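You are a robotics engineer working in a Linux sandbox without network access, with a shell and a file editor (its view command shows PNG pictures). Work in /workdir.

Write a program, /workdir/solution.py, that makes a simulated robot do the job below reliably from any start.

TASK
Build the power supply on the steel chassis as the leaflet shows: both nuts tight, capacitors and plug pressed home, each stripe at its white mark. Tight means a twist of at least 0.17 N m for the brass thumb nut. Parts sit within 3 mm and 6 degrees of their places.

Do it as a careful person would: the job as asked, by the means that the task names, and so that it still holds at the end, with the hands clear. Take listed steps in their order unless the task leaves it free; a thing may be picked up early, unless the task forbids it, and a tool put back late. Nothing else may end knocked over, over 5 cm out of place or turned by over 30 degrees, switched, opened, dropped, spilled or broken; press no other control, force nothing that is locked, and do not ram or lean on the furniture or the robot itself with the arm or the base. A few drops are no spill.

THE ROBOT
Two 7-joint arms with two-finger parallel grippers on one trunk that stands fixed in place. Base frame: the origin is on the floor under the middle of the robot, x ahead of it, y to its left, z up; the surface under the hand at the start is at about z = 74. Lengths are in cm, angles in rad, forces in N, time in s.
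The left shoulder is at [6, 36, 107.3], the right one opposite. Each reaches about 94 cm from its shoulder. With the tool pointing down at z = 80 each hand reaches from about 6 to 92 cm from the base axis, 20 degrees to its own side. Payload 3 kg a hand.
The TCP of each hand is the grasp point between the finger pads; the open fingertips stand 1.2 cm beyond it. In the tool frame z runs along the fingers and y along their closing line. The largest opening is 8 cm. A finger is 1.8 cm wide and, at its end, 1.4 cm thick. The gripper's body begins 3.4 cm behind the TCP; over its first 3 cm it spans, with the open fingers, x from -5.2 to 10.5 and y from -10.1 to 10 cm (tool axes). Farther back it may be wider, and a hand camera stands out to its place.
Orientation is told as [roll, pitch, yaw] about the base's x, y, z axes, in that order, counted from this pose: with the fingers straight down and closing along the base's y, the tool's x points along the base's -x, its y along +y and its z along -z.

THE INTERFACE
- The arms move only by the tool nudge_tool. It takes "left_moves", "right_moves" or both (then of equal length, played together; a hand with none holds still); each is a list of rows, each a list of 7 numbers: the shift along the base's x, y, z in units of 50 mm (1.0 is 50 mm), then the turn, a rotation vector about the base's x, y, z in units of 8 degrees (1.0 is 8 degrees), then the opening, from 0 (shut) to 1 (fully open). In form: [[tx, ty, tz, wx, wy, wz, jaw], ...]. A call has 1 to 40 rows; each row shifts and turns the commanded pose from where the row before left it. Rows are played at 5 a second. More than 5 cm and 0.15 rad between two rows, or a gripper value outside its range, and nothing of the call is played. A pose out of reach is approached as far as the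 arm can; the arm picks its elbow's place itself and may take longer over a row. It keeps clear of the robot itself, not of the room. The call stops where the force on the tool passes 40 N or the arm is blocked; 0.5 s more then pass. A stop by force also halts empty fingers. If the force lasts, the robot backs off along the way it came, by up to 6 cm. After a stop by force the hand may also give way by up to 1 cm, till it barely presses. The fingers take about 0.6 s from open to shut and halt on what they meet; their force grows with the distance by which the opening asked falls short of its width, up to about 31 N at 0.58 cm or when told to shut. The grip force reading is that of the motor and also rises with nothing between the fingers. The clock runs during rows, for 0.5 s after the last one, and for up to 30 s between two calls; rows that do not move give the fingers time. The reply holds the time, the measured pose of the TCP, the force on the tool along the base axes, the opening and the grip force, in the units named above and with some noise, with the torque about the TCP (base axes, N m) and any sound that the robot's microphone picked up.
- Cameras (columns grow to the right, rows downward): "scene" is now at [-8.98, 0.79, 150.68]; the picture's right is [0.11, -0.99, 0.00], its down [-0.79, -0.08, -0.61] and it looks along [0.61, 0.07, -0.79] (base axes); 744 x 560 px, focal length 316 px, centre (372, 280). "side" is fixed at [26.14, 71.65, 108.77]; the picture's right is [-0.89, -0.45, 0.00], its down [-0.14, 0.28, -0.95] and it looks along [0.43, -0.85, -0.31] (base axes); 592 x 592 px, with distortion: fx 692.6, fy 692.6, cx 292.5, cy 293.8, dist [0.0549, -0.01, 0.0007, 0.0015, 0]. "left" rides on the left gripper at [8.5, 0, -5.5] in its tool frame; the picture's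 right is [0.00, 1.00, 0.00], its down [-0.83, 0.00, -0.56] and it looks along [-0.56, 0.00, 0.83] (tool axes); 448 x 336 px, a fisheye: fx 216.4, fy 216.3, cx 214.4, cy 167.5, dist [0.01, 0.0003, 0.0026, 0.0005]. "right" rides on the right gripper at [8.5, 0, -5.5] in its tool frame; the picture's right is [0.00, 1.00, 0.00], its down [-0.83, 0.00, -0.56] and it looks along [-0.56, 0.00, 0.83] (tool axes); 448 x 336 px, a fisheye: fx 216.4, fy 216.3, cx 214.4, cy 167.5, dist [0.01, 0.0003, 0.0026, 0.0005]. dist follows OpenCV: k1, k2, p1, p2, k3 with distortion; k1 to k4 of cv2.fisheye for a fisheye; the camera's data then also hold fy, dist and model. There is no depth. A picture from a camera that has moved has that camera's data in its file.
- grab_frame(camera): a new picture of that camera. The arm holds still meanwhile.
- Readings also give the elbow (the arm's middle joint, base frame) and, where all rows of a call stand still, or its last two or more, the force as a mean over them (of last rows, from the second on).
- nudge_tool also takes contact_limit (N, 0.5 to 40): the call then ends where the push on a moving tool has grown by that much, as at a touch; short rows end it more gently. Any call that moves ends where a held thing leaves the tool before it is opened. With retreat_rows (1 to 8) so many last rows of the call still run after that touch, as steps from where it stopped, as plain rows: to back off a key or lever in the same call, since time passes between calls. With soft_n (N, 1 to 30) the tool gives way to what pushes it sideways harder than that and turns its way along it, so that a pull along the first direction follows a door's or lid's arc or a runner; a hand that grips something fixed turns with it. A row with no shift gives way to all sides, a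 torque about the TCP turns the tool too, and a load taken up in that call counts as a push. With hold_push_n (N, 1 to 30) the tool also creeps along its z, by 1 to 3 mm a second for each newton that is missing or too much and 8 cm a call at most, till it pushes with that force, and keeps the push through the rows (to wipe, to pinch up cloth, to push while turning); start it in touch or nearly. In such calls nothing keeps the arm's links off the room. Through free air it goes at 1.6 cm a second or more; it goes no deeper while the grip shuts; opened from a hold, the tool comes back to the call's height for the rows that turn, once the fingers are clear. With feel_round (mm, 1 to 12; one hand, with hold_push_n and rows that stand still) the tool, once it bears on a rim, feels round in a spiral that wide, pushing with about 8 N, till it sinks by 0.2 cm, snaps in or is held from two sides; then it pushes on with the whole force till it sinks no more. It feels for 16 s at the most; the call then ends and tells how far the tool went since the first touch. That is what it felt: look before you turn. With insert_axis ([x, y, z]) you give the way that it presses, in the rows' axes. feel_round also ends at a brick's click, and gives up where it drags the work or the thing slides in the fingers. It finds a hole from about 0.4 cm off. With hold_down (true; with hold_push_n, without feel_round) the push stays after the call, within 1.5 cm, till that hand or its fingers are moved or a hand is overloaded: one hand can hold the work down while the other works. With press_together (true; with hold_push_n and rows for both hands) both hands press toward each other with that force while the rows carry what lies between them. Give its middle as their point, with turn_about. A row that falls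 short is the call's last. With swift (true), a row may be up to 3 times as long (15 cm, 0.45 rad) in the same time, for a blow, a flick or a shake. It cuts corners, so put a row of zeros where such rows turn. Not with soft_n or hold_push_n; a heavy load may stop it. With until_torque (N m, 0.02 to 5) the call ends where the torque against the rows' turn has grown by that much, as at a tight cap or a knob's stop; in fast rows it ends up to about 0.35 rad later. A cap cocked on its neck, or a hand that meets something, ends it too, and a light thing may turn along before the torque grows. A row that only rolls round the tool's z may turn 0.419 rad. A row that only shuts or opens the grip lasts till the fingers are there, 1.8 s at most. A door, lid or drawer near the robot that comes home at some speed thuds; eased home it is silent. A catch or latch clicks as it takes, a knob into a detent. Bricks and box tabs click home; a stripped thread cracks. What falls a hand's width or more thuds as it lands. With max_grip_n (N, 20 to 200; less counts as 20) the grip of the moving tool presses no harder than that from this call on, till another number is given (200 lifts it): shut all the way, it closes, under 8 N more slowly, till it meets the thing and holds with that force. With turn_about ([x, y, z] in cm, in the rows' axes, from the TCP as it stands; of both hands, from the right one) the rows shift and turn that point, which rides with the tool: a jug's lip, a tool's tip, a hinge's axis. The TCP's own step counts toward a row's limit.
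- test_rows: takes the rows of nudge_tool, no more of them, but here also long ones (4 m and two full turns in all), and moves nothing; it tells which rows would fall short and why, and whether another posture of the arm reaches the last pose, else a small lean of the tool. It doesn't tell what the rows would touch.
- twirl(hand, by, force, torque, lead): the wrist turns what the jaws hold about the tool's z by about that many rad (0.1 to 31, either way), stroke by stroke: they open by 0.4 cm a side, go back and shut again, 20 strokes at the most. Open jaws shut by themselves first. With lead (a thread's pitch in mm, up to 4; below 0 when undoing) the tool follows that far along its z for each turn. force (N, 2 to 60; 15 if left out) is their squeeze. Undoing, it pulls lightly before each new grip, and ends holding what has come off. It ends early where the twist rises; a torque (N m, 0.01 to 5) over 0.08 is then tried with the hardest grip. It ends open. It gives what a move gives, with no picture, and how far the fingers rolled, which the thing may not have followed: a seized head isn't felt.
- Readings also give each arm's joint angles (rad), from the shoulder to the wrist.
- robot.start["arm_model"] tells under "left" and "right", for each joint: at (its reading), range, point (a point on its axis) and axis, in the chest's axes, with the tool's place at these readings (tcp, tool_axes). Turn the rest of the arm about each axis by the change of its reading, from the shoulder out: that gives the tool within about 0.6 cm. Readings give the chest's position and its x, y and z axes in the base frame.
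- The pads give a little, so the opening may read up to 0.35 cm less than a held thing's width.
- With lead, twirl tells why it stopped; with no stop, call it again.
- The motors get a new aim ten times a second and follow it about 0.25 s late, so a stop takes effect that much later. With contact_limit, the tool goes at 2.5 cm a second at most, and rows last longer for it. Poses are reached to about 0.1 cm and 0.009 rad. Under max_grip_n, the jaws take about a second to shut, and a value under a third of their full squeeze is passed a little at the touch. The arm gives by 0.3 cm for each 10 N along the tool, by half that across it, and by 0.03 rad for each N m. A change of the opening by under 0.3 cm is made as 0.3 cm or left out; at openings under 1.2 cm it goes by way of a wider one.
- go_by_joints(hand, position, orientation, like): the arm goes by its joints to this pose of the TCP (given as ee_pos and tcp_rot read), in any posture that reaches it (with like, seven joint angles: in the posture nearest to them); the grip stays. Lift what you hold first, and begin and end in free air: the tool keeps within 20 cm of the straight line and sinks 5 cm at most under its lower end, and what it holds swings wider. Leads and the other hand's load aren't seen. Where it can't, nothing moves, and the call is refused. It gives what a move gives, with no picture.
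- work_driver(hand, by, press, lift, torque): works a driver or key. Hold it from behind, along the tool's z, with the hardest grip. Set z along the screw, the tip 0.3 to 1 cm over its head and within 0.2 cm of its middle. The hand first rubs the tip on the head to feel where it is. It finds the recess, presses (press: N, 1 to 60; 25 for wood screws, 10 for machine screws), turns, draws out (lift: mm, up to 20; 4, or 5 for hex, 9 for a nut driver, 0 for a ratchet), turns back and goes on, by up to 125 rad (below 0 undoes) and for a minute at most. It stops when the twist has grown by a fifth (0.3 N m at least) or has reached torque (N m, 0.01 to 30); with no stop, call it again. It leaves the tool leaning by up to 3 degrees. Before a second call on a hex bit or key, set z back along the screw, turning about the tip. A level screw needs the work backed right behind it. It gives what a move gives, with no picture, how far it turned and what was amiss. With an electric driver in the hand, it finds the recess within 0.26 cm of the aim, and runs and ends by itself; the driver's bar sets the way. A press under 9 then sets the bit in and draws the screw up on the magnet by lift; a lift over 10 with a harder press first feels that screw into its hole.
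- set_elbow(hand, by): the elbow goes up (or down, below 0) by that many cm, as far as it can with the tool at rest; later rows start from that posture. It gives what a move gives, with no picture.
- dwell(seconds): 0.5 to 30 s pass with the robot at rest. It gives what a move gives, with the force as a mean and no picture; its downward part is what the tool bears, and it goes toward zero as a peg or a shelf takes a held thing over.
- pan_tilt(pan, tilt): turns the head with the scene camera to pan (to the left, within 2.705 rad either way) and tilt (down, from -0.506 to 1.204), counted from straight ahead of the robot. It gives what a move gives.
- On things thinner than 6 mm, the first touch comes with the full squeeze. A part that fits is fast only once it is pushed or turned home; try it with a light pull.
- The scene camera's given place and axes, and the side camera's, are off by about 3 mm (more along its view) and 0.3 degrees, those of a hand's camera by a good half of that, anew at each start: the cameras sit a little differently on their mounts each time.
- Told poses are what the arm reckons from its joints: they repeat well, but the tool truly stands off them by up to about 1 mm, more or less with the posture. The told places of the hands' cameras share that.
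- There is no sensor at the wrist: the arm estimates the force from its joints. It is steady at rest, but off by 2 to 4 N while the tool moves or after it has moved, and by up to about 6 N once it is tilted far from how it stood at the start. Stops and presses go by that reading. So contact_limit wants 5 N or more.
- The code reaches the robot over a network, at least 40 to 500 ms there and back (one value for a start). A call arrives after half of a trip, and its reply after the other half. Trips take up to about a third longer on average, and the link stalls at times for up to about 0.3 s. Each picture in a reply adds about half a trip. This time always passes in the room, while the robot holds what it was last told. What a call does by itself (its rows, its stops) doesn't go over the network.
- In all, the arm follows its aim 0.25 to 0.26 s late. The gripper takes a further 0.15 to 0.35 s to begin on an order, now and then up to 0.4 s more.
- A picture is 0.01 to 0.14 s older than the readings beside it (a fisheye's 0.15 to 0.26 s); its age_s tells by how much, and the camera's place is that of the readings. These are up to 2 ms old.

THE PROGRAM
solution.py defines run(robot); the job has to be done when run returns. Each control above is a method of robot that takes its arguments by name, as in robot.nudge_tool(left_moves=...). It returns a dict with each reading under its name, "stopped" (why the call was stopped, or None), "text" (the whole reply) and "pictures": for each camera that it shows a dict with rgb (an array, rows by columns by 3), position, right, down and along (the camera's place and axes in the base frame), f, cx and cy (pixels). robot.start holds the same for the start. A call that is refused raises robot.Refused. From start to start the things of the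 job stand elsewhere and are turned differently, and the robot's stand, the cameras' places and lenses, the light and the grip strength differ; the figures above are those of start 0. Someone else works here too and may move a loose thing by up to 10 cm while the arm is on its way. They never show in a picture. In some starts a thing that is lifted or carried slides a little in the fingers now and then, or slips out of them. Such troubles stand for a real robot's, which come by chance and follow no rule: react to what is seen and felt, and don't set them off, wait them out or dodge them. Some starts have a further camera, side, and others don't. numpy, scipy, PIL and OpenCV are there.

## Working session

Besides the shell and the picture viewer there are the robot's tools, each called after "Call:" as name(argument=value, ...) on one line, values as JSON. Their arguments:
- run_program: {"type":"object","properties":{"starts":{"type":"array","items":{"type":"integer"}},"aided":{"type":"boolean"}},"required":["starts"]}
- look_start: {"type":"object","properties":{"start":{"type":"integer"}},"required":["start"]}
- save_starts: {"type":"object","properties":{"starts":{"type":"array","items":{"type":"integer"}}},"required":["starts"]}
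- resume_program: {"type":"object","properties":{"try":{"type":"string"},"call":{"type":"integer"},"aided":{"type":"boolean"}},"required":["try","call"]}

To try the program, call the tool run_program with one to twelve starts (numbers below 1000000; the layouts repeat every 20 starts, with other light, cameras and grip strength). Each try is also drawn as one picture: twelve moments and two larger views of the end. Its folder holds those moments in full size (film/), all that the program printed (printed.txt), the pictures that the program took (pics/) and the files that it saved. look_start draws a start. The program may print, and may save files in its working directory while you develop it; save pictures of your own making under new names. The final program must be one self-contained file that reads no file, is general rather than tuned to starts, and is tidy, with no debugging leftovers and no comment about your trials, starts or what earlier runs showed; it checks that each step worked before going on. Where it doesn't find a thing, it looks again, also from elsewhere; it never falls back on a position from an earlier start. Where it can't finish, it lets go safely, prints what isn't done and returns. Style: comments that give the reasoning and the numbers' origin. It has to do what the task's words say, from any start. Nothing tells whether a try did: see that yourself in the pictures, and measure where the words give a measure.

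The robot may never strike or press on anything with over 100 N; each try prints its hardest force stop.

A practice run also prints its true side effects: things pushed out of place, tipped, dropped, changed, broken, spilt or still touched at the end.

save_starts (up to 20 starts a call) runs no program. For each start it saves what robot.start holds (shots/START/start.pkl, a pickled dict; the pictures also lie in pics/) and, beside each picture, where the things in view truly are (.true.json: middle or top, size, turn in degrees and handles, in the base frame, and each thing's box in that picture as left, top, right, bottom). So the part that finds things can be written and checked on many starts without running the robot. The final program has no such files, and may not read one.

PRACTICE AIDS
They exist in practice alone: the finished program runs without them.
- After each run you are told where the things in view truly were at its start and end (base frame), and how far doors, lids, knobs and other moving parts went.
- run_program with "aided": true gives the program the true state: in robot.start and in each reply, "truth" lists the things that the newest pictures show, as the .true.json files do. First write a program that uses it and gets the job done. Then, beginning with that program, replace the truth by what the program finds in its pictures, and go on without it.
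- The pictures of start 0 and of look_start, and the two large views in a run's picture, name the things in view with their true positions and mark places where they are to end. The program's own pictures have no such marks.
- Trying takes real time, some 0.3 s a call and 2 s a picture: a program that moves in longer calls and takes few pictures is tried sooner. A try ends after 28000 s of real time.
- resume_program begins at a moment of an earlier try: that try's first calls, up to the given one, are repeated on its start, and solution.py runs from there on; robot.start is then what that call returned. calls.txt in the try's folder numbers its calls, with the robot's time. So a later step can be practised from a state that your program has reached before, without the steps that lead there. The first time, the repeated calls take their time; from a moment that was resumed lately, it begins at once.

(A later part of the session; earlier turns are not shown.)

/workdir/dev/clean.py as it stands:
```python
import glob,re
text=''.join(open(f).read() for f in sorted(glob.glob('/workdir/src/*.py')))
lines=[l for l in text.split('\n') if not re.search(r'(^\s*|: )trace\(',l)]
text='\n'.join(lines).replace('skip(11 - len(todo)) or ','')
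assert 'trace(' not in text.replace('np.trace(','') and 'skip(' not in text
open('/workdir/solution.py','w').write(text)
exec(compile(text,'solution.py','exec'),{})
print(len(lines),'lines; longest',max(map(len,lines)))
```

```bash
cd /workdir && cat src/30_vision.py
```

```text
# ---------------------------------------------------------------------------- pictures

def cast(solids, pose, camera, rays):
    """Which face each ray (3 x n, camera axes) meets, 0 for none, and at what distance."""
    seen_from = (inv(pose) @ camera).astype(np.float32)
    eye, rays = seen_from[:3, 3], seen_from[:3, :3] @ rays
    rays[rays == 0] = 1e-9
    face = np.zeros(rays.shape[1], np.int16)
    depth = np.full(rays.shape[1], 1e4, np.float32)
    paints = list(dict.fromkeys(solid.paint for solid in solids))
    for solid in solids:
        middle, half = (solid.low + solid.high) / 2 - eye, (solid.high - solid.low) / 2
        tangent = middle @ middle - half @ half     # only rays through its bounding ball count
        some = np.flatnonzero(middle @ rays > (np.sqrt(tangent) if tangent > 0 else -1e4))
        way = rays[:, some]
        centre, reach = middle[:, None] / way, np.abs(half[:, None] / way)
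        enter, leave = centre - reach, centre + reach
        if solid.round:
            flat = way[0] ** 2 + way[1] ** 2
            nearest = (middle[0] * way[0] + middle[1] * way[1]) / flat
            chord = half[0] ** 2 * flat - (middle[0] * way[1] - middle[1] * way[0]) ** 2
            chord = np.sign(chord) * np.sqrt(np.abs(chord)) / flat
            enter[:2], leave[:2] = nearest - chord, nearest + chord
        first = enter.max(0)
        hit = (first > 0) & (first < leave.min(0)) & (first < depth[some])
        side = enter[:, hit].argmax(0) if solid.faceted else 0
        face[some[hit]] = 1 + 3 * paints.index(solid.paint) + side
        depth[some[hit]] = first[hit]
    return face, depth


class Lens(namedtuple("Lens", "fx fy cx cy dist width height")):
    """A hand camera's fisheye, after OpenCV's model."""

    def stretch(self, angle):
        return 1 + sum(k * angle ** (2 * i + 2) for i, k in enumerate(self.dist))

    def rays(self, u, v):
        x, y = (np.ravel(u) - self.cx) / self.fx, (np.ravel(v) - self.cy) / self.fy
        angle = radius = np.hypot(x, y) + 1e-9
        for _ in range(3):
            angle = radius / self.stretch(angle)
        side = np.sin(angle) / radius
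        return np.array([x * side, y * side, np.cos(angle)], np.float32)

    def pixels(self, points):
        x, y, z = np.moveaxis(points, -1, 0)
        radius = np.hypot(x, y) + 1e-9
        angle = np.arctan2(radius, z)
        scale = angle * self.stretch(angle) / radius
        return np.stack([self.cx + self.fx * scale * x, self.cy + self.fy * scale * y], -1)

    @lru_cache(maxsize=4)
    def all_rays(self):
        return self.rays(*np.meshgrid(np.arange(self.width), np.arange(self.height)))


def told_camera(picture):
    pose = shift(*picture["position"])
    axes = np.array([picture["right"], picture["down"], picture["along"]]).T
    pose[:3, :3] = Rotation.from_matrix(axes).as_matrix()
    return pose


def blurred(image, sigma):
    return cv2.GaussianBlur(image, (0, 0), sigma)


def spread_out(image, radius):
    """The greatest value within so many pixels."""
    ball = cv2.getStructuringElement(cv2.MORPH_ELLIPSE, (2 * round(radius) + 1,) * 2)
    return cv2.dilate(image.astype(np.float32), ball)


# Red and blue over green, after a white balance on the fingers, as measured on the kit; and the
# same for its glossy parts where the lamp's glare washes them out.
TINTS = {"grey": (1.0, 1.0), "mat": (0.84, 1.03), "green": (0.57, 0.71), "blue": (0.8, 1.5),
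         "orange": (1.94, 0.43), "brass": (1.25, 0.47), "wood": (1.32, 0.66)}
GLARED = {"green": (0.84, 0.81), "blue": (0.95, 1.35), "orange": (1.65, 0.66), "brass": (1.06, 0.56)}


class View:
    """A hand camera's picture and its pose. clear tells which pixels are to be looked at; scenery,
    by numbers below 0, which faces of known things they show; alike, where those have the colour
    of the thing looked for; covered, where they hide it."""

    def __init__(self, picture, side, tool, mount, opening):
        self.rgb = picture["rgb"].astype(np.float32)
        height, width = self.rgb.shape[:2]
        self.lens = Lens(picture["f"], picture["fy"], picture["cx"], picture["cy"],
                         tuple(picture["dist"]), width, height)
        self.side, self.tool, self.camera = side, tool, tool @ mount
        # The lens's circle ends about 60 degrees off its axis.
        self.clear = self.lens.all_rays()[2].reshape(height, width) > np.cos(57 * DEG)
        self.scenery = np.zeros((height, width), np.int16)
        self.alike, self.covered = np.zeros((2, height, width), bool)
        self.hand = palm_solids() + finger_solids(opening)
        self.hide(self.hand, tool)
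        self.colours = self.sort_colours(self.outline(finger_solids(opening), tool))
        self.edges = self.find_edges()

    def find_edges(self):
        """Each pixel's edge, as a vector at twice its angle: the same in any light, on any background."""
        across, down = slopes(blurred(self.rgb, 1.0))
        doubled = np.dstack([dot(across, across) - dot(down, down), 2 * dot(across, down)])
        size = norm(doubled, axis=-1)
        return doubled / (blurred(size, 2) + 4 * np.median(size[self.clear]))[..., None]

    def sort_colours(self, fingers):
        """A mask for each colour's name, and the log of the brightness over the picture's median."""
        smooth = np.log(blurred(self.rgb, 0.8) + 3)
        smooth -= np.median(smooth[fingers], 0)
        red, light, blue = np.moveaxis(smooth - np.median(smooth[self.clear][:, 1]), -1, 0)
        misses = [np.hypot(red - light - np.log(r), blue - light - np.log(b))
                  for r, b in (*TINTS.values(), *GLARED.values())]
        nearest, nearest_of_all = np.argmin(misses[:len(TINTS)], 0), np.argmin(misses, 0)
        masks = {name: nearest == i for i, name in enumerate(TINTS)}
        for i, name in enumerate(GLARED, len(TINTS)):
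            masks[name] |= nearest_of_all == i
        # Rubber has about 0.45 of the median brightness; under 0.3 a faint tint is only grain.
        masks["dark"] = masks["grey"] & (light < np.log(0.66)) | masks["mat"] & (light < np.log(0.3))
        masks["grey"] &= ~masks["dark"]
        return {"light": light, **masks}

    def faces_and_depth(self, solids, pose):
        return [image.reshape(self.clear.shape) for image in cast(solids, pose, self.camera, self.lens.all_rays())]

    def outline(self, solids, pose):
        return self.faces_and_depth(solids, pose)[0] > 0

    def hide(self, solids, pose):
        self.clear = self.clear & (spread_out(self.outline(solids, pose), 2) == 0)

    def within(self, mask):
        """A copy of this view that shows only these pixels."""
        part = copy(self)
        part.clear = self.clear & mask
        return part

    def pixels(self, points):
        return self.lens.pixels(apply(inv(self.camera), points))

    def sample(self, image, points):
        """What an image of this view's size shows at a table of points; 0 outside of it."""
        return cv2.remap(image.astype(np.float32), self.pixels(points).astype(np.float32), None, cv2.INTER_LINEAR)

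    def edges_along(self, points):
        """How clearly an edge runs along the rows of a table of points: 1 at a plain one, -1 across."""
        across = np.angle(np.gradient(self.pixels(points) @ [1, 1j], axis=1)) + np.pi / 2
        return (self.sample(self.edges, points) @ [1, 1j] * np.exp(-2j * across)).real

    def on_level(self, u, v, z):
        """Where the rays of these pixels cross the height z."""
        rays = (self.camera[:3, :3] @ self.lens.rays(u, v)).T
        reach = (z - self.camera[2, 3]) / np.minimum(rays[:, 2], -1e-3)
        return self.camera[:3, 3] + reach[:, None] * rays


def slopes(image):
    return [cv2.Sobel(image, cv2.CV_32F, dx, 1 - dx, ksize=1, scale=0.5) for dx in (1, 0)]


def dot(a, b):
    return np.einsum("...c,...c->...", a, b)


class Patch:
    """The part of a view around one thing, shrunk by a whole factor, to compare drawings with."""

    # Four rays a pixel, each in a row and a column of its own: edges move in quarter pixels.
    SAMPLES = np.array([[-1, -3], [3, -1], [1, 3], [-3, 1]]) / 8

    def __init__(self, view, solids, pose, shrink):
        self.view, self.shrink = view, shrink
        frame = list(product(*np.linspace(*bounds(solids), 4).T))
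        frame = view.pixels(apply(pose, frame))
        size = view.lens.width, view.lens.height
        left, top = np.clip(frame.min(0) - 9 * shrink, 0, size).astype(int)
        right, bottom = np.clip(frame.max(0) + 9 * shrink, 0, size).astype(int)
        self.size = rows, columns = (bottom - top) // shrink, (right - left) // shrink
        self.usable = min(self.size) > 12
        if not self.usable:
            return
        cut = np.s_[top:top + rows * shrink, left:left + columns * shrink]
        rgb, clear = (cv2.resize(image[cut].astype(np.float32), (columns, rows),
                                 interpolation=cv2.INTER_AREA) for image in (view.rgb, view.clear))
        self.rgb = blurred(rgb, 0.7)
        self.clear = (blurred(clear, 0.7) > 0.95).astype(np.float32)
        self.blur = np.hypot(0.7, 0.7 / shrink)     # ours, and about the lens's own
        u, v = np.meshgrid(left + (np.arange(columns) + 0.5) * shrink - 0.5,
                           top + (np.arange(rows) + 0.5) * shrink - 0.5)
        self.rays = np.hstack([view.lens.rays(u + du * shrink, v + dv * shrink)
                               for du, dv in self.SAMPLES])
        self.scenery = view.scenery[v.astype(int), u.astype(int)]

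    def shares(self, solids, pose):
        """How much of each pixel each face takes, and the distance of the nearest surface."""
        face, depth = cast(solids, pose, self.view.camera, self.rays)
        face = face.reshape(4, *self.size)
        face = np.where(face > 0, face, self.scenery)
        shares = {k: blurred((face == k).sum(0, dtype=np.uint8) * np.float32(0.25), self.blur)
                  for k in np.unique(face)}
        depth = depth.reshape(4, *self.size).min(0)
        return shares, np.where(depth < 1e3, depth, cv2.erode(depth, np.ones((7, 7), np.uint8)))

    def colours(self, shares):
        """Each face's colour as this picture has it: one by least squares, then its shading."""
        table = np.array([share.ravel() for share in shares.values()])
        seen = table * self.clear.ravel()
        rgb = self.rgb.reshape(-1, 3)
        mean = rgb.mean(0)
        steady = 0.2 * np.eye(len(table), dtype=np.float32)
        plain = mean + np.linalg.solve(seen @ table.T + steady, seen @ (rgb - mean))
        rest = (rgb - table.T @ plain).reshape(self.rgb.shape)
        colours = {}
        for (k, share), colour in zip(shares.items(), plain):
            pure = np.square(np.square(share)) * self.clear
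            if pure.sum() > 12:
                weight = cv2.blur(pure, (11, 11))[..., None] + 0.02
                colour = colour + cv2.blur(rest * pure[..., None], (11, 11)) / weight
            colours[k] = colour
        return colours

    def drawing(self, shares):
        """The faces in their colours, and those slopes of that which would move with the thing."""
        thing, scenery = np.zeros((2, *self.rgb.shape), np.float32)
        uncovered = np.full(self.size, 1e-4, np.float32)
        for k, colour in self.colours(shares).items():
            if k > 0:
                thing += shares[k][..., None] * colour
            else:
                scenery += shares[k][..., None] * colour
                uncovered += shares[k]
        behind = scenery / uncovered[..., None]
        return thing + scenery, [own + rim[..., None] * behind for own, rim in zip(slopes(thing), slopes(uncovered))]

    def equations(self, solids, pose, pivot):
        """Normal equations for the shift, and the turn about pivot, that fit the drawing better."""
        shares, depth = self.shares(solids, pose)
        drawing, (across, down) = self.drawing(shares)
        miss = self.rgb - drawing
        edge = dot(across, across) + dot(down, down)
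        # Faint and strong edges count alike, down to the grain of about 3 grey levels a pixel;
        # an edge that misses by over half a pixel counts less. The factor 4 makes ten pixels
        # of outline one reading that is good to 0.3 pixels.
        weight = self.clear / 4 / (blurred(edge, 1.5) + 9 + 4 * blurred(dot(miss, miss), 1.5))
        use = (depth < 1e3) & (edge > 2) & (weight > 0)
        rays = self.rays.reshape(3, 4, *self.size)[:, 0, use].T
        points = rays * depth[use][:, None].astype(float)
        lens, axes = self.view.lens, self.view.camera[:3, :3]
        here = lens.pixels(points)
        flow = np.stack([lens.pixels(points + 0.01 * axis) - here for axis in axes], -1)
        flow /= 0.01 * self.shrink
        lever = apply(self.view.camera, points) - pivot
        flow = np.concatenate([flow, np.cross(lever[:, None], flow)], -1)
        change = -(across[use][..., None] * flow[:, :1] + down[use][..., None] * flow[:, 1:])
        # What another colour of a face would explain as well says nothing about the pose.
        table = np.array([share[use] for share in shares.values()])
        normal = (table * weight[use]) @ table.T
        normal += np.diag([(share * share * weight)[~use].sum() + 1e-4 for share in shares.values()])
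        taken = np.linalg.solve(normal, (table * weight[use]) @ change.reshape(-1, 18))
        weighted = (change - (table.T @ taken).reshape(-1, 3, 6)) * weight[use][:, None, None]
        weighted = weighted.reshape(-1, 6)
        return weighted.T @ change.reshape(-1, 6), weighted.T @ miss[use].ravel()

    def agreement(self, solids, pose):
        """How many edge pixels the drawing explains, and how many there are on and by the thing."""
        shares, depth = self.shares(solids, pose)
        real = slopes(self.rgb)
        edge = sum(dot(s, s) for s in real)
        miss = sum(dot(a - b, a - b) for a, b in zip(real, slopes(self.drawing(shares)[0])))
        grain = 5 * np.quantile(edge, 0.2)      # a fifth of any patch is plain
        edge, miss = np.maximum(edge - grain, 0), np.maximum(miss - grain, 0)
        weight = self.clear * (depth < 1e3) / (blurred(np.maximum(edge, miss), 1.5) + 40)
        return np.array([((edge - miss) * weight).sum(), (edge * weight).sum()]) * self.shrink


Fit = namedtuple("Fit", "pose gain share information")


def fit(solids, guess, views, spread, frame=None, shrinks=(2, 1), rounds=6):
    """Move a drawing of the solids from the guess until it lies on the pictures.

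    spread says how far the guess may be off along and about the axes of frame (by default the
    base's axes at the thing's origin). Gives the pose, how many of the edges it explains, their
    share of all, and the inverse covariance of the six steps.
    """
    frame = shift(*guess[:3, 3]) if frame is None else frame
    prior = np.diag(1 / np.maximum(spread, 1e-5) ** 2)
    steps, pose, information, patches = np.zeros(6), guess, np.zeros((6, 6)), []
    for shrink in shrinks:
        patches = [p for p in (Patch(view, solids, pose, shrink) for view in views) if p.usable]
        for _ in range(rounds if patches else 0):
            axes = np.zeros((6, 6))
            axes[:3, :3] = frame[:3, :3]
            axes[3:, 3:] = frame[:3, :3] @ np.c_[turn(0, *steps[4:])[:3, :2], [0, 0, 1]]
            parts = [p.equations(solids, pose, apply(frame, steps[:3])) for p in patches]
            information = axes.T @ sum(part[0] for part in parts) @ axes
            pull = axes.T @ sum(part[1] for part in parts) - prior @ steps
            # The fitted shading takes up part of a miss, so the plain step falls short.
            step = 1.2 * np.linalg.solve(information + prior, pull)
            steps += step
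            pose = frame @ shift(*steps[:3]) @ turn(*steps[3:]) @ inv(frame) @ guess
            if step @ information @ step < 0.1:
                break
    gain, edges = sum((p.agreement(solids, pose) for p in patches), np.array([0.0, 10.0]))
    return Fit(pose, gain, gain / edges, information)


def track_slide(solids, held, before, after):
    """How a part has slid between the pads from one view to another, by where its edges went.

    held is its pose in the tool's axes in the first view. Gives the slide in those axes, and
    the share of its edges that is found again with that slide and without any.
    """
    own, hand = (before.faces_and_depth(shape, pose)[1]
                 for shape, pose in ((solids, before.tool @ held), (before.hand, before.tool)))
    own = np.where(own < 1e3, own, -spread_out(-own, 2))
    shown = (own < -spread_out(-hand, 2)) & (spread_out(before.covered | after.covered, 2) == 0)
    old, new = before.edges * shown[..., None], after.edges
    v, u = np.unravel_index(np.argsort(norm(old, axis=-1), None)[-900::2], own.shape)
    mount = inv(before.tool) @ before.camera
    points = apply(mount, before.lens.rays(u, v).T * np.minimum(own[v, u], 20)[:, None])
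    middle = points.mean(0)

    def poses(slides):
        """Slides are along x, along z, and a tip about the closing line."""
        pose = np.tile(np.eye(4), (len(slides), 1, 1))
        pose[:, :3, :3] = Rotation.from_rotvec(np.outer(slides[:, 2], Y)).as_matrix()
        pose[:, [0, 2], 3] = slides[:, :2]
        return shift(*middle) @ pose @ shift(*-middle)

    def found_again(slides, field):
        seen = (inv(mount) @ poses(slides)).astype(np.float32)
        seen = points.astype(np.float32) @ seen[:, :3, :3].transpose(0, 2, 1) + seen[:, None, :3, 3]
        there = cv2.remap(field, before.lens.pixels(seen).astype(np.float32), None, cv2.INTER_LINEAR)
        return np.tensordot(there, old[v, u]) / np.square(old[v, u]).sum()

    # From a grid of about two pixels, the best twenty are refined by ever smaller steps. Of
    # slides that look alike from the camera, the one straight down is the likeliest.
    step = np.array([0.12, 0.12, 0.08])
    slides = step * list(product(range(-12, 13), range(-10, 18), range(-6, 7)))
    down_x, _, down_z = after.tool[2, :3]
    for blur in 1.5, 1, 0.5, 0.1:
        oddness = 0.15 * (abs(slides @ [down_z, -down_x, 0]) + abs(slides[:, 2]))
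        best = slides[np.argsort(oddness - found_again(slides, blurred(new, blur)))[:20]]
        step = step / 2
        slides = best[:, None] + step * list(product(range(-2, 3), repeat=3))
        slides = np.unique(slides.reshape(-1, 3).round(5), axis=0)
    return poses(best)[0], *found_again(np.array([best[0], np.zeros(3)]), new)
```

```bash
cd /workdir && cat src/50_finding.py src/60_bench.py | head -c 29500
```

```text
# ---------------------------------------------------------------------------- finding things
# Maps of the bench have a row for each x and a column for each y within the arms' reach.

CELL = 0.25
MAP_CORNER = np.array([15.0, -60.0])
MAP = MAP_CORNER + CELL * np.moveaxis(np.indices((340, 480)), 0, -1)


def cells(points):
    index = np.rint((points[..., :2] - MAP_CORNER) / CELL).astype(int)
    return tuple(np.clip(index[..., i], 0, MAP.shape[i] - 1) for i in (0, 1))


def stamp(heights, solids, pose, corner=MAP_CORNER):
    """Raise a map to each solid's top wherever that solid covers it."""
    for solid in solids:
        points = apply(pose, corners(solid))
        outline = cv2.convexHull(np.rint((points[:, :2] - corner)[:, ::-1] / CELL * 16).astype(np.int32))
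        covered = cv2.fillConvexPoly(np.zeros(heights.shape, np.uint8), outline, 1, shift=4) > 0
        heights[covered] = np.maximum(heights[covered], points[:, 2].max())
    return heights


def biggest_patch(mask):
    """The rectangle round the largest connected part of a mask; the robot stands square to the table."""
    patch = np.zeros(mask.shape, bool)
    parts = cv2.connectedComponentsWithStats(mask.astype(np.uint8))[2][1:]
    if len(parts):
        left, top, width, height, _ = parts[parts[:, cv2.CC_STAT_AREA].argmax()]
        patch[top:top + height, left:left + width] = True
    return patch


def from_above(views, colour, z):
    """A map of how much of the colour the views show at the height z; near views count most."""
    total, weights = np.zeros((2, *MAP.shape[:2]), np.float32)
    coarse = cv2.resize(MAP, None, fx=0.25, fy=0.25, interpolation=cv2.INTER_AREA)
    coarse = np.dstack([coarse, np.full(coarse.shape[:2], z)])
    for view in views:
        nearness = (30 / np.maximum(norm(coarse - view.camera[:3, 3], axis=-1), 30)) ** 4
        table = np.dstack([view.pixels(coarse), nearness]).astype(np.float32)
        u, v, nearness = cv2.split(cv2.resize(table, None, fx=4, fy=4))
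        shown, clear = (cv2.remap(image.astype(np.float32), u, v, cv2.INTER_LINEAR)
                        for image in (view.colours[colour], view.clear))
        total += shown * clear * nearness
        weights += clear * nearness
    return total / (weights + 0.01)


def shown_share(view, kind, pose):
    """How much of the thing lies in the clear part of the view."""
    pixels = view.pixels(apply(pose, list(product(*np.linspace(*bounds(kind.marked), 4).T))))
    return cv2.remap(view.clear.astype(np.float32), pixels[None].astype(np.float32), None, 0).mean()


def best_views(views, kind, pose, count=3):
    """The views that show most pixels of the thing."""
    def size(view):
        return shown_share(view, kind, pose) / norm(view.camera[:3, 3] - apply(pose, kind.middle))
    return [view for view in sorted(views, key=size)[-count:] if shown_share(view, kind, pose) > 0.4]


def overlap(kind, pose, views):
    """How well the kind's colour fills its outline, and only that (0 to 1); and a better place."""
    low, high = bounds(kind.marked)
    frame = apply(pose, list(product(*np.linspace(low - 0.5, high + 0.5, 3).T)))
    level = apply(pose, kind.middle)[2]
    both, either, pull = 0, 1, np.zeros(3)
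    for view in views:
        pixels, last = view.pixels(frame), (view.lens.width - 1, view.lens.height - 1)
        window = np.rint(np.linspace(*np.clip([pixels.min(0), pixels.max(0)], 0, last), 40))
        u, v = np.meshgrid(*window.astype(int).T)
        face = cast(kind.solids, pose, view.camera, view.lens.rays(u, v))[0].reshape(u.shape)
        drawn = np.isin(face, kind.marked_faces) & view.clear[v, u]
        beside = (spread_out(drawn, 4) > 0) & ~view.alike[v, u]
        seen = view.colours[kind.colour][v, u] & view.clear[v, u] & (beside | (face > 0))
        both, either = both + (drawn & seen).sum(), either + (drawn | seen).sum()
        if seen.any() and drawn.any():
            ends = [view.on_level(u[mask], v[mask], level).mean(0) for mask in (drawn, seen)]
            pull += (ends[1] - ends[0]) * (drawn | seen).sum()
    return both / either, shift(*pull / either) @ pose


def rim_shown(pose, views):
    """The share of the steel disc's rim along which the views show an edge. That has to tell it,
    for the chassis and the table have its colour."""
    radius, _, top = STEEL_DISC.solids[0].high
    rim = radius * np.exp(1j * np.arange(48) * FULL_TURN / 48)
    rim, shown = apply(pose, [np.c_[rim.real, rim.imag, np.full(48, top)]]), []
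    for view in views:
        shown += list(view.edges_along(rim)[view.sample(view.clear, rim) > 0.5] > 0.3)
    return sum(shown) / (len(shown) + 1)


def can_roll(kind, pose):
    return kind is CAPACITOR and 1 < tilt(pose) < 2


def end_for_end(pose, views):
    """Whether a lying capacitor's lid and pins are seen to be the other way round; the fit makes
    too little of such small things. An end that faces the camera by over 10 degrees is blue unless
    it is the lid; beyond one that is seen edge on, the pins show as lengthwise edges."""
    votes, ring = 0, 0.8 * np.exp(1j * np.arange(16) * FULL_TURN / 16)
    for view, (z, out) in product(views, ((4.2, 1), (0, -1))):
        eye = apply(inv(pose), view.camera[:3, 3]) - [0, 0, z]
        end, facing = pose @ shift(0, 0, z) @ turn(z=np.arctan2(eye[1], eye[0])), out * eye[2] / norm(eye)
        face = apply(end, [np.c_[ring.real, ring.imag, np.zeros(16)]])
        pins = apply(end, [[(0, y, out * t) for t in np.linspace(0.1 + 1.4 * abs(facing), 0.5, 4)]
                           for y in np.linspace(-0.7, 0.7, 29)])
        if facing > 0.17 and view.sample(view.clear, face).mean() > 0.8:
            votes += 2 * out * (1 - 2 * view.sample(view.colours["blue"], face).mean())
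        elif abs(facing) < 0.2 and view.sample(view.clear, pins).mean() > 0.9:
            votes += out * np.clip(0.9 - np.sort(view.edges_along(pins).mean(1))[-4:].mean(), -1, 1)
    return votes < -0.3


def rim_map(views, z):
    """A map of how well the edges at the height z form the steel disc's rim round each place."""
    across, down = slopes(from_above(views, "light", z))
    edges = (across + 1j * down) ** 2
    edges *= (spread_out(from_above(views, "grey", z), 2) > 0.5) / (blurred(abs(edges), 1.5) + 1e-4)
    offsets = CELL * (np.arange(-12, 13) + 1j * np.arange(-12, 13)[:, None])
    ring = np.exp(-np.square((abs(offsets) - STEEL_DISC.solids[0].high[0]) / CELL))
    ring = ring / ring.sum() * np.exp(2j * np.angle(offsets))
    return cv2.filter2D(edges.real, -1, ring.real) + cv2.filter2D(edges.imag, -1, ring.imag)


Sighting = namedtuple("Sighting", "score kind pose overlap share")


def scored(kind, guess, views, spread, frame, **options):
    """Fit the kind near the guess, and score it by colour and edges: 1 is as usual."""
    found = fit(kind.solids, guess, views, spread, frame, **options)
    filled = rim_shown(found.pose, views) if kind is STEEL_DISC else overlap(kind, found.pose, views)[0]
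    score = filled * found.share / kind.usual_match
    if can_roll(kind, found.pose) and end_for_end(found.pose, views):
        score *= 0.65
    return Sighting(score, kind, found.pose, filled, found.share)


def best_of(sightings):
    return max(filter(None, sightings), key=lambda seen: seen.score, default=None)


def distinct(sightings):
    """The sightings less those that repeat an earlier one."""
    def same(a, b):
        return apart(a.pose, b.pose) < 0.7 and a.pose[2, :3] @ b.pose[2, :3] > 0.9
    return [seen for n, seen in enumerate(sightings) if not any(same(seen, other) for other in sightings[:n])]


def sighting(kind, guess, views, rise, tip=0.0, **options):
    """The kind near the guess, whose height is known to within rise, and its tilt to within tip."""
    swing = 0.3 if kind.period or 0.1 < tilt(guess) < 3 else 0
    frame = placed(turn(z=heading(guess, 2)), apply(guess, kind.middle))
    roll = max(0.3 * can_roll(kind, guess), tip)
    return scored(kind, guess, views, [0.5, 0.5, rise, roll, tip, swing], frame, **options)


def leaning(seen, views):
    """A fallen thing may lean on another; that is believed only if it fits clearly better."""
    kind, middle = seen.kind, shift(*apply(seen.pose, seen.kind.middle))
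    best = best_of(sighting(kind, middle @ turn(*tip) @ inv(middle) @ seen.pose, views, 1, 0.4, shrinks=(2,), rounds=10)
                   for tip in ((0, 0), (0.5, 0), (-0.5, 0), (0, 0.5), (0, -0.5)))
    best = sighting(kind, best.pose, views, 1, 0.4, shrinks=(1,))
    tipped = np.arccos(np.clip(best.pose[2, :3] @ seen.pose[2, :3], -1, 1))
    if tipped < 0.1:
        best = sighting(kind, placed(seen.pose, best.pose[:3, 3]), views, 1)
    return best if best.score > 1.1 * seen.score else seen


def fit_outline(kind, guess, view):
    """The chassis or the block to about 1 mm. In case it has moved far, its colour gives a second guess."""
    moved = guess
    for _ in range(3):
        moved = overlap(kind, moved, [view])[1]
    fits = (fit(kind.solids, pose, [view], [0.5, 0.5, 0, 0, 0, 0.1], shrinks=(4, 2)) for pose in (guess, moved))
    return max(fits, key=lambda found: found.gain).pose


def fit_print(kind, guesses, view, spread=(0.04, 0.04, 0.05, 0, 0, 0.02)):
    """The same by its flat marks, which are sharper than any of its edges. As far as the parts
    hide them, it keeps to the first guess."""
    def near(pose):
        return fit(marks, pose, [view.within(view.outline([face], pose))], spread, rounds=10)

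    face, *marks = board_print() if kind is CHASSIS else block_print()
    found = near(guesses[0])
    if found.share < 0.6:       # the marks draw the fit in from only about 0.25 cm
        steps = -0.35, 0, 0.35
        found = max((near(shift(x, y, 0) @ guess) for x, y, guess in product(steps, steps, guesses)),
                    key=lambda found: found.gain)
    return found


def identify(kind, guesses, views, rise=0.15):
    """The best sighting among guesses whose place is rough and whose heading is unknown."""
    views = best_views(views, kind, guesses[0])
    size = norm(np.subtract(*bounds(kind.solids)))
    ranked = []
    for guess in guesses:
        period = FULL_TURN if 0.1 < tilt(guess) < 3 else kind.period
        middle = shift(*apply(guess, kind.middle))
        # The outline of a long thing has already told its heading, but for a half turn.
        for yaw in np.arange(0, max(period - 0.01, 0.01), np.pi if size > 12 else np.pi / 8):
            pose = overlap(kind, middle @ turn(z=yaw) @ inv(middle) @ guess, views)[1]
            ranked.append(overlap(kind, pose, views))
    ranked.sort(key=lambda entry: -entry[0])
    distance = min((norm(view.camera[:3, 3] - guesses[0][:3, 3]) for view in views), default=30)
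    shrink = int(np.clip(7 * size / distance, 1, 4))    # which leaves it about 30 pixels long
    rough = partial(sighting, kind, views=views, rise=rise, shrinks=(shrink,), rounds=5)
    best = best_of(rough(pose) for filled, pose in ranked[:16] if filled > max(0.3, 0.85 * ranked[0][0]))
    choices, middle = [best] if best else [], shift(*kind.middle)
    if best and best.overlap > 0.5 and can_roll(kind, best.pose):
        choices = [best_of(rough(best.pose @ middle @ turn(x=end, z=roll) @ inv(middle))
                           for roll in np.arange(12) * np.pi / 6) for end in (0, np.pi)]
    return best_of(sighting(kind, seen.pose, views, rise, shrinks=(shrink, (shrink + 1) // 2)) for seen in choices)


def likely_places(kind, rests, views, allowed, count):
    """Where the kind's colour has its outline, seen from above: lists of guesses, one a rest."""
    reach = int(norm(np.subtract(*bounds(kind.marked))) / 2 / CELL) + 6
    layers = []
    for rest in rests:
        x, y, z = apply(rest, kind.middle)
        shown = from_above(views, kind.colour, z)
        period = np.pi if kind.period or tilt(rest) > 0.1 else 0.01
        poses = [turn(z=yaw) @ shift(-x, -y, 0) @ rest for yaw in np.arange(0, period, 2 / (reach - 6))]
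        scores = []
        for pose in poses:
            outline = stamp(np.zeros((2 * reach + 1,) * 2), kind.marked, pose, -reach * CELL) > 0
            inside, beside = (cv2.filter2D(shown, -1, kernel.astype(np.float32))
                              for kernel in (outline, spread_out(outline, min(4, reach // 4)) - outline))
            scores.append(inside / (outline.sum() + beside))
        if kind is STEEL_DISC:
            scores = np.sqrt(np.maximum(scores * rim_map(views, z), 0))
        layers.append((poses, np.max(scores, 0), np.argmax(scores, 0)))
    best = np.max([score for _, score, _ in layers], 0).astype(np.float32)
    best *= allowed & (best == spread_out(best, 2 / CELL))
    for _ in range(count):
        cell = np.unravel_index(best.argmax(), best.shape)
        if best[cell] < 0.2:
            return
        yield [shift(*MAP[cell], 0) @ poses[which[cell]] for poses, _, which in layers]
        best[norm(MAP - MAP[cell], axis=-1) < 2] = 0


LEAFLET_HALF_WIDTH, LEAFLET_TOP, LEAFLET_SLOPE = 21.0, 26.5, np.tan(62 * DEG)   # an A3 sheet that leans back


def find_leaflet(views, allowed):
    """The middle of the leaflet's foot, a step up in brightness as long as the sheet is wide."""
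    light, grey = (from_above(views, colour, 0.1) for colour in ("light", "grey"))
    step = np.clip((np.roll(light, -1, 0) - np.roll(light, 1, 0)) / 0.6, 0, 1) * np.roll(grey, -3, 0)
    step *= allowed
    reach = int(LEAFLET_HALF_WIDTH / CELL)
    edge = np.outer(np.arange(-reach, reach + 1), Y)
    best, foot = 0.2, None
    for yaw in np.arange(-20, 20.1, 0.5) * DEG:
        x, y, _ = apply(turn(z=yaw), edge).T + reach
        line = np.zeros((2 * reach + 1,) * 2, np.float32)
        line[np.rint(x).astype(int), np.rint(y).astype(int)] = 1
        score = cv2.filter2D(step, -1, line / line.sum(), borderType=cv2.BORDER_CONSTANT)
        if score.max() > best:
            best = score.max()
            foot = shift(*MAP[np.unravel_index(score.argmax(), score.shape)], 0) @ turn(z=yaw)
    if foot is None:
        return None
    # Where the line ends is told better if it does not matter into which row of cells it falls.
    wide = np.minimum(spread_out(step, 1), 0.7 * best)
    return max((foot @ shift(0, y, 0) for y in np.arange(-2, 2.1, CELL)),
               key=lambda pose: wide[cells(apply(pose, edge * CELL))].sum())


# ---------------------------------------------------------------------------- the bench

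class Thing:
    """One piece of the kit. Its pose is None while it is not known, its seat till it is fitted;
    bound_for is where it was last being taken, stopovers where it has been laid on the way;
    failures are the moves with it that went wrong."""

    def __init__(self, kind):
        self.kind, self.failures, self.stopovers = kind, [], []
        self.pressed = self.misfit = False
        self.pose = self.last_seen = self.bound_for = self.seat = None

    def peg(self):
        """A loose disc up in the air lies on a peg of the peg board: that peg and its share of board."""
        on_peg = self.kind in DISCS and abs(self.pose[2, 3] - PEG_TOP) < 0.55 and self.bound_for is None
        return [rod("board", 3.5, (-PEG_TOP, -1)), rod("peg", 1.2, (-1, 0))] if on_peg else []


def over_plate(pose):
    """Whether a pose in the chassis's axes is over its steel plate."""
    return (abs(pose[:2, 3] - PLATE_MIDDLE) < PLATE_HALF).all()


CONVINCING, SURE = 0.55, 0.7    # true sightings mostly score over 0.8, look-alikes under 0.5


class Bench:
    """Where everything is."""

    def __init__(self):
        # In the order of the search: what is found no longer misleads the search for the rest.
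        self.things = [Thing(kind) for kind in (
            CHASSIS, TRANSFORMER, CAPACITOR, CAPACITOR, PLUG, RUBBER_DISC, RUBBER_DISC,
            STEEL_DISC, BLOCK, SINK, NUT, NUT, RECTIFIER)]
        self.chassis, self.block = (self.of_kind(kind)[0] for kind in (CHASSIS, BLOCK))
        self.fixtures = np.zeros(MAP.shape[:2], np.float32)
        self.mat = np.ones(MAP.shape[:2], bool)

    def table_edge(self):
        """The x of the table's front, which is 3.3 cm before what is found of the mat."""
        return MAP[self.mat][:, 0].min() - 3.3

    def near_mat(self, within):
        return spread_out(self.mat, within / CELL) > 0

    def of_kind(self, kind):
        return [thing for thing in self.things if thing.kind is kind]

    def known(self, but=None):
        return [thing for thing in self.things if thing.pose is not None and thing is not but]

    def lost(self):
        return [thing for thing in self.things if thing.pose is None]

    def loose(self):
        return [thing for thing in self.known() if thing.kind.grips and thing.seat is None]

    def note(self, thing, pose):
        """Take down a new pose, or None for a lost thing. What is on the chassis goes with it."""
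        if thing is self.chassis and pose is not None:
            for part in self.things:
                if part.seat is not None:
                    part.pose = pose @ part.seat
                elif part in self.loose() and over_plate(inv(thing.last_seen) @ part.pose):
                    part.pose = at_height(pose, 0) @ inv(at_height(thing.last_seen, 0)) @ part.pose
        thing.pose, thing.last_seen = pose, thing.pose if pose is None else pose

    def map_surroundings(self, views):
        """Find the mat, and the tall things by it: the leaflet and a neighbour's test rig."""
        self.mat = biggest_patch(cv2.blur(from_above(views, "mat", 0), (9, 9)) > 0.9)
        if not self.mat.any():
            raise Setback("the mat was not found")
        # The rig begins with a blue supply, 8 cm deep and just over 9 high; no part of the kit shows 50 cm2
        # of blue. Meters stand on its outer side, and a leaflet of their own behind them, 1 cm farther out.
        blue = from_above(views, "blue", 1.5) * (MAP[..., 0] < self.table_edge() + 53)
        supply = MAP[biggest_patch(cv2.blur(blue, (7, 7)) > 0.5)]
        if len(supply) * CELL ** 2 > 50:
            outward = np.array([1, np.sign(supply[:, 1].mean())])
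            x, y = np.moveaxis(MAP * outward - (supply * outward).min(0) + 0.5, -1, 0)
            self.fixtures = np.maximum(9.4 * (0 < x) * (x < 8.7) * (y > -0.2),
                                       np.clip((x - 8.7) * LEAFLET_SLOPE, 0, LEAFLET_TOP) * (y > 0.9))
        foot = find_leaflet(views, self.near_mat(10) & (MAP[..., 0] > self.table_edge() + 18))
        if foot is None:
            raise Setback("the leaflet was not found")
        x, y = np.moveaxis((MAP - foot[:2, 3]) @ foot[:2, :2], -1, 0)
        # Its face is well known, and at its slope the hand's margin would cost too much height.
        x -= np.clip(x - 1.5, 0, 0.75)
        sheet = np.clip(x * LEAFLET_SLOPE, 0, LEAFLET_TOP) * (abs(y) < LEAFLET_HALF_WIDTH + 0.3)
        self.fixtures = np.maximum(self.fixtures, sheet).astype(np.float32)
        return foot

    def search(self, views, things, fallen=False, least=SURE):
        """Look for lost things in these views; a fallen one may lie any way, on other things."""
        # Things are laid out on the mat or just off it, and may be moved by up to 10 cm.
        allowed = self.near_mat(14) & (self.fixtures < 3) & (MAP[..., 0] > self.table_edge() - 1)
        heights, unexplained = self.heights(), [copy(view) for view in views]

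        def take_out(thing):
            for view in unexplained:
                view.hide(thing.kind.solids + thing.peg(), thing.pose)

        def staged(thing, pose):
            return [self.staged(view, thing, pose) for view in best_views(views, thing.kind, pose)]

        def possible(seen):
            """It is neither sunk into the table, nor just its twin once more."""
            return seen and apply(seen.pose, corners(seen.kind.solids[0]))[:, 2].min() > -0.5 < seen.pose[2, 3] and all(
                norm(difference(seen.pose, twin.pose)[:3]) > 1.2 for twin in self.known() if twin.kind is seen.kind)

        for thing in self.known():
            if thing not in (self.chassis, self.block):
                take_out(thing)
        for thing in things:
            kind, choices = thing.kind, [(thing.kind.rests, allowed)]
            if fallen:
                lying = [np.eye(4), *(rest for rest in kind.rests if tilt(rest) > 1), *kind.tumbles]
                choices += [([raised(rest, z) for rest in lying], allowed & (spread_out(abs(heights - z) < 0.5, 4) > 0))
                            for z in (0, PLATE_TOP, BOARD_TOP, 4, 5.2)]
            found = [identify(kind, guesses, unexplained) for rests, where in choices
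                     for guesses in likely_places(kind, rests, unexplained, where, 6)]
            found += [identify(kind, [pose], staged(thing, pose))
                      for pose in (thing.last_seen, thing.bound_for) if pose is not None]
            found = sorted(filter(possible, found), key=lambda seen: -seen.score)
            if fallen and kind.grips:
                found = [leaning(seen, staged(thing, seen.pose))
                         for seen in distinct(found)[:3] if seen.score > 0.5 * found[0].score]
            best = best_of(filter(possible, found))
            if best and best.score > least:
                self.note(thing, best.pose)
                take_out(thing)
            trace("search", thing, found)

    def map_peg_board(self):
        """Each disc that was found on its peg tells a square of the board, in line with the others."""
        discs = [thing for thing in self.known() if thing.peg()]
        for disc in discs:
            x, y = max((difference(other.pose, disc.pose)[:2] for other in discs), key=norm)
            pose = shift(*disc.pose[:2, 3], PEG_TOP) @ turn(z=np.arctan2(y, x))
            board, peg = disc.peg()
            stamp(self.fixtures, [board._replace(round=False), peg], pose)

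    def heights(self, but=None):
        heights = self.fixtures.copy()
        for thing in self.known(but):
            stamp(heights, thing.kind.solids, thing.pose)
        return heights

    def grounded(self, thing):
        """The thing's pose, at just the height of what it rests on if it is near that."""
        if thing in (self.chassis, self.block):
            return raised(thing.pose, -thing.pose[2, 3])
        points = apply(thing.pose, thing.kind.points)
        foot = thing.pose[2, 3] if tilt(thing.pose) < 0.1 else points[:, 2].min()    # pins go in holes
        gaps = self.heights(but=thing)[cells(points)] - foot
        gap = gaps[abs(gaps).argmin()]
        return raised(thing.pose, gap if abs(gap) < 0.6 else 0)

    def staged(self, view, thing, pose):
        """The view with the other things as its scenery, less the pixels where they hide this one."""
        own = view.faces_and_depth(thing.kind.solids, pose)[1]
        view, nearest = copy(view), np.full_like(own, 1e3)
        for number, other in enumerate(self.known(thing)):
            faces, depth = view.faces_and_depth(other.kind.solids, other.pose)
            view.scenery = np.where(depth < nearest, -faces - 100 * number, view.scenery)
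            view.alike = np.where(depth < nearest, thing.kind.colour in other.kind.colours, view.alike)
            nearest = np.minimum(nearest, depth)
        view.covered = spread_out((nearest < own - 0.4) & (own < 1e3), 2) > 0
        return view.within(~view.covered)

    def accept(self, thing, pose, convincing):
        self.note(thing, pose if convincing else None)
        if not convincing:
            raise Setback(f"the {thing.kind.name} is not where it was")
        return pose

    def measure_base(self, base, view, **options):
        """Bring the pose of the chassis or the block up to date; what stands on it has moved along."""
        guess = at_height(base.pose, 0)
        self.note(base, fit_outline(base.kind, guess, self.staged(view, base, guess)))
        if apart(base.pose, guess) > 0.3:
            self.note(base, fit_outline(base.kind, base.pose, self.staged(view, base, base.pose)))
        found = fit_print(base.kind, [base.pose, guess], self.staged(view, base, base.pose), **options)
        trace("base", base, found.pose, found.share, difference(found.pose, guess))
        self.accept(base, shift(*found.pose[:2, 3], 0) @ turn(z=heading(found.pose)), found.share > 0.4)
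        return found

    def measure(self, part, views, guesses, rise=0.0, tip=0.0):
        """Bring the pose of a part up to date. If it is not there, it counts as lost."""
        kind, views = part.kind, [self.staged(view, part, guesses[0]) for view in views]
        if kind.leans(guesses[0]):
            rise, tip = max(rise, 0.1), max(tip, 0.05)
        found = best_of(sighting(kind, guess, views, rise, tip) for guess in guesses)
        if kind.period == FULL_TURN or found.score < 0.8:      # a keyed part is tried every way round
            turned = identify(kind, guesses, views, rise)
            turned = turned and sighting(kind, turned.pose, views, rise, tip)
            # A lying capacitor may show neither lid nor pins; then it stays the way round that it was.
            if turned and turned.score > found.score * (1.2 if can_roll(kind, found.pose) else 1):
                found = turned
        pose = nearest_alike(found.pose, guesses[0], kind.period)
        gone = shown_share(views[-1], kind, pose) > 0.4 and overlap(kind, pose, views[-1:])[0] < 0.2
        trace("part", part, pose, found.overlap, overlap(kind, pose, views[-1:])[0], found.score, difference(pose, guesses[0]))
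        return self.accept(part, pose, found.score > CONVINCING and not gone)
```

```bash
cd /workdir && python3 dev/clean.py && awk 'length>120{print FILENAME":"FNR": "length}' solution.py; python3 -m pyflakes solution.py 2>&1 | head; cp solution.py old/solution_v2.py
```

```text
2268 lines; longest 120
python3.13: No module named pyflakes
```

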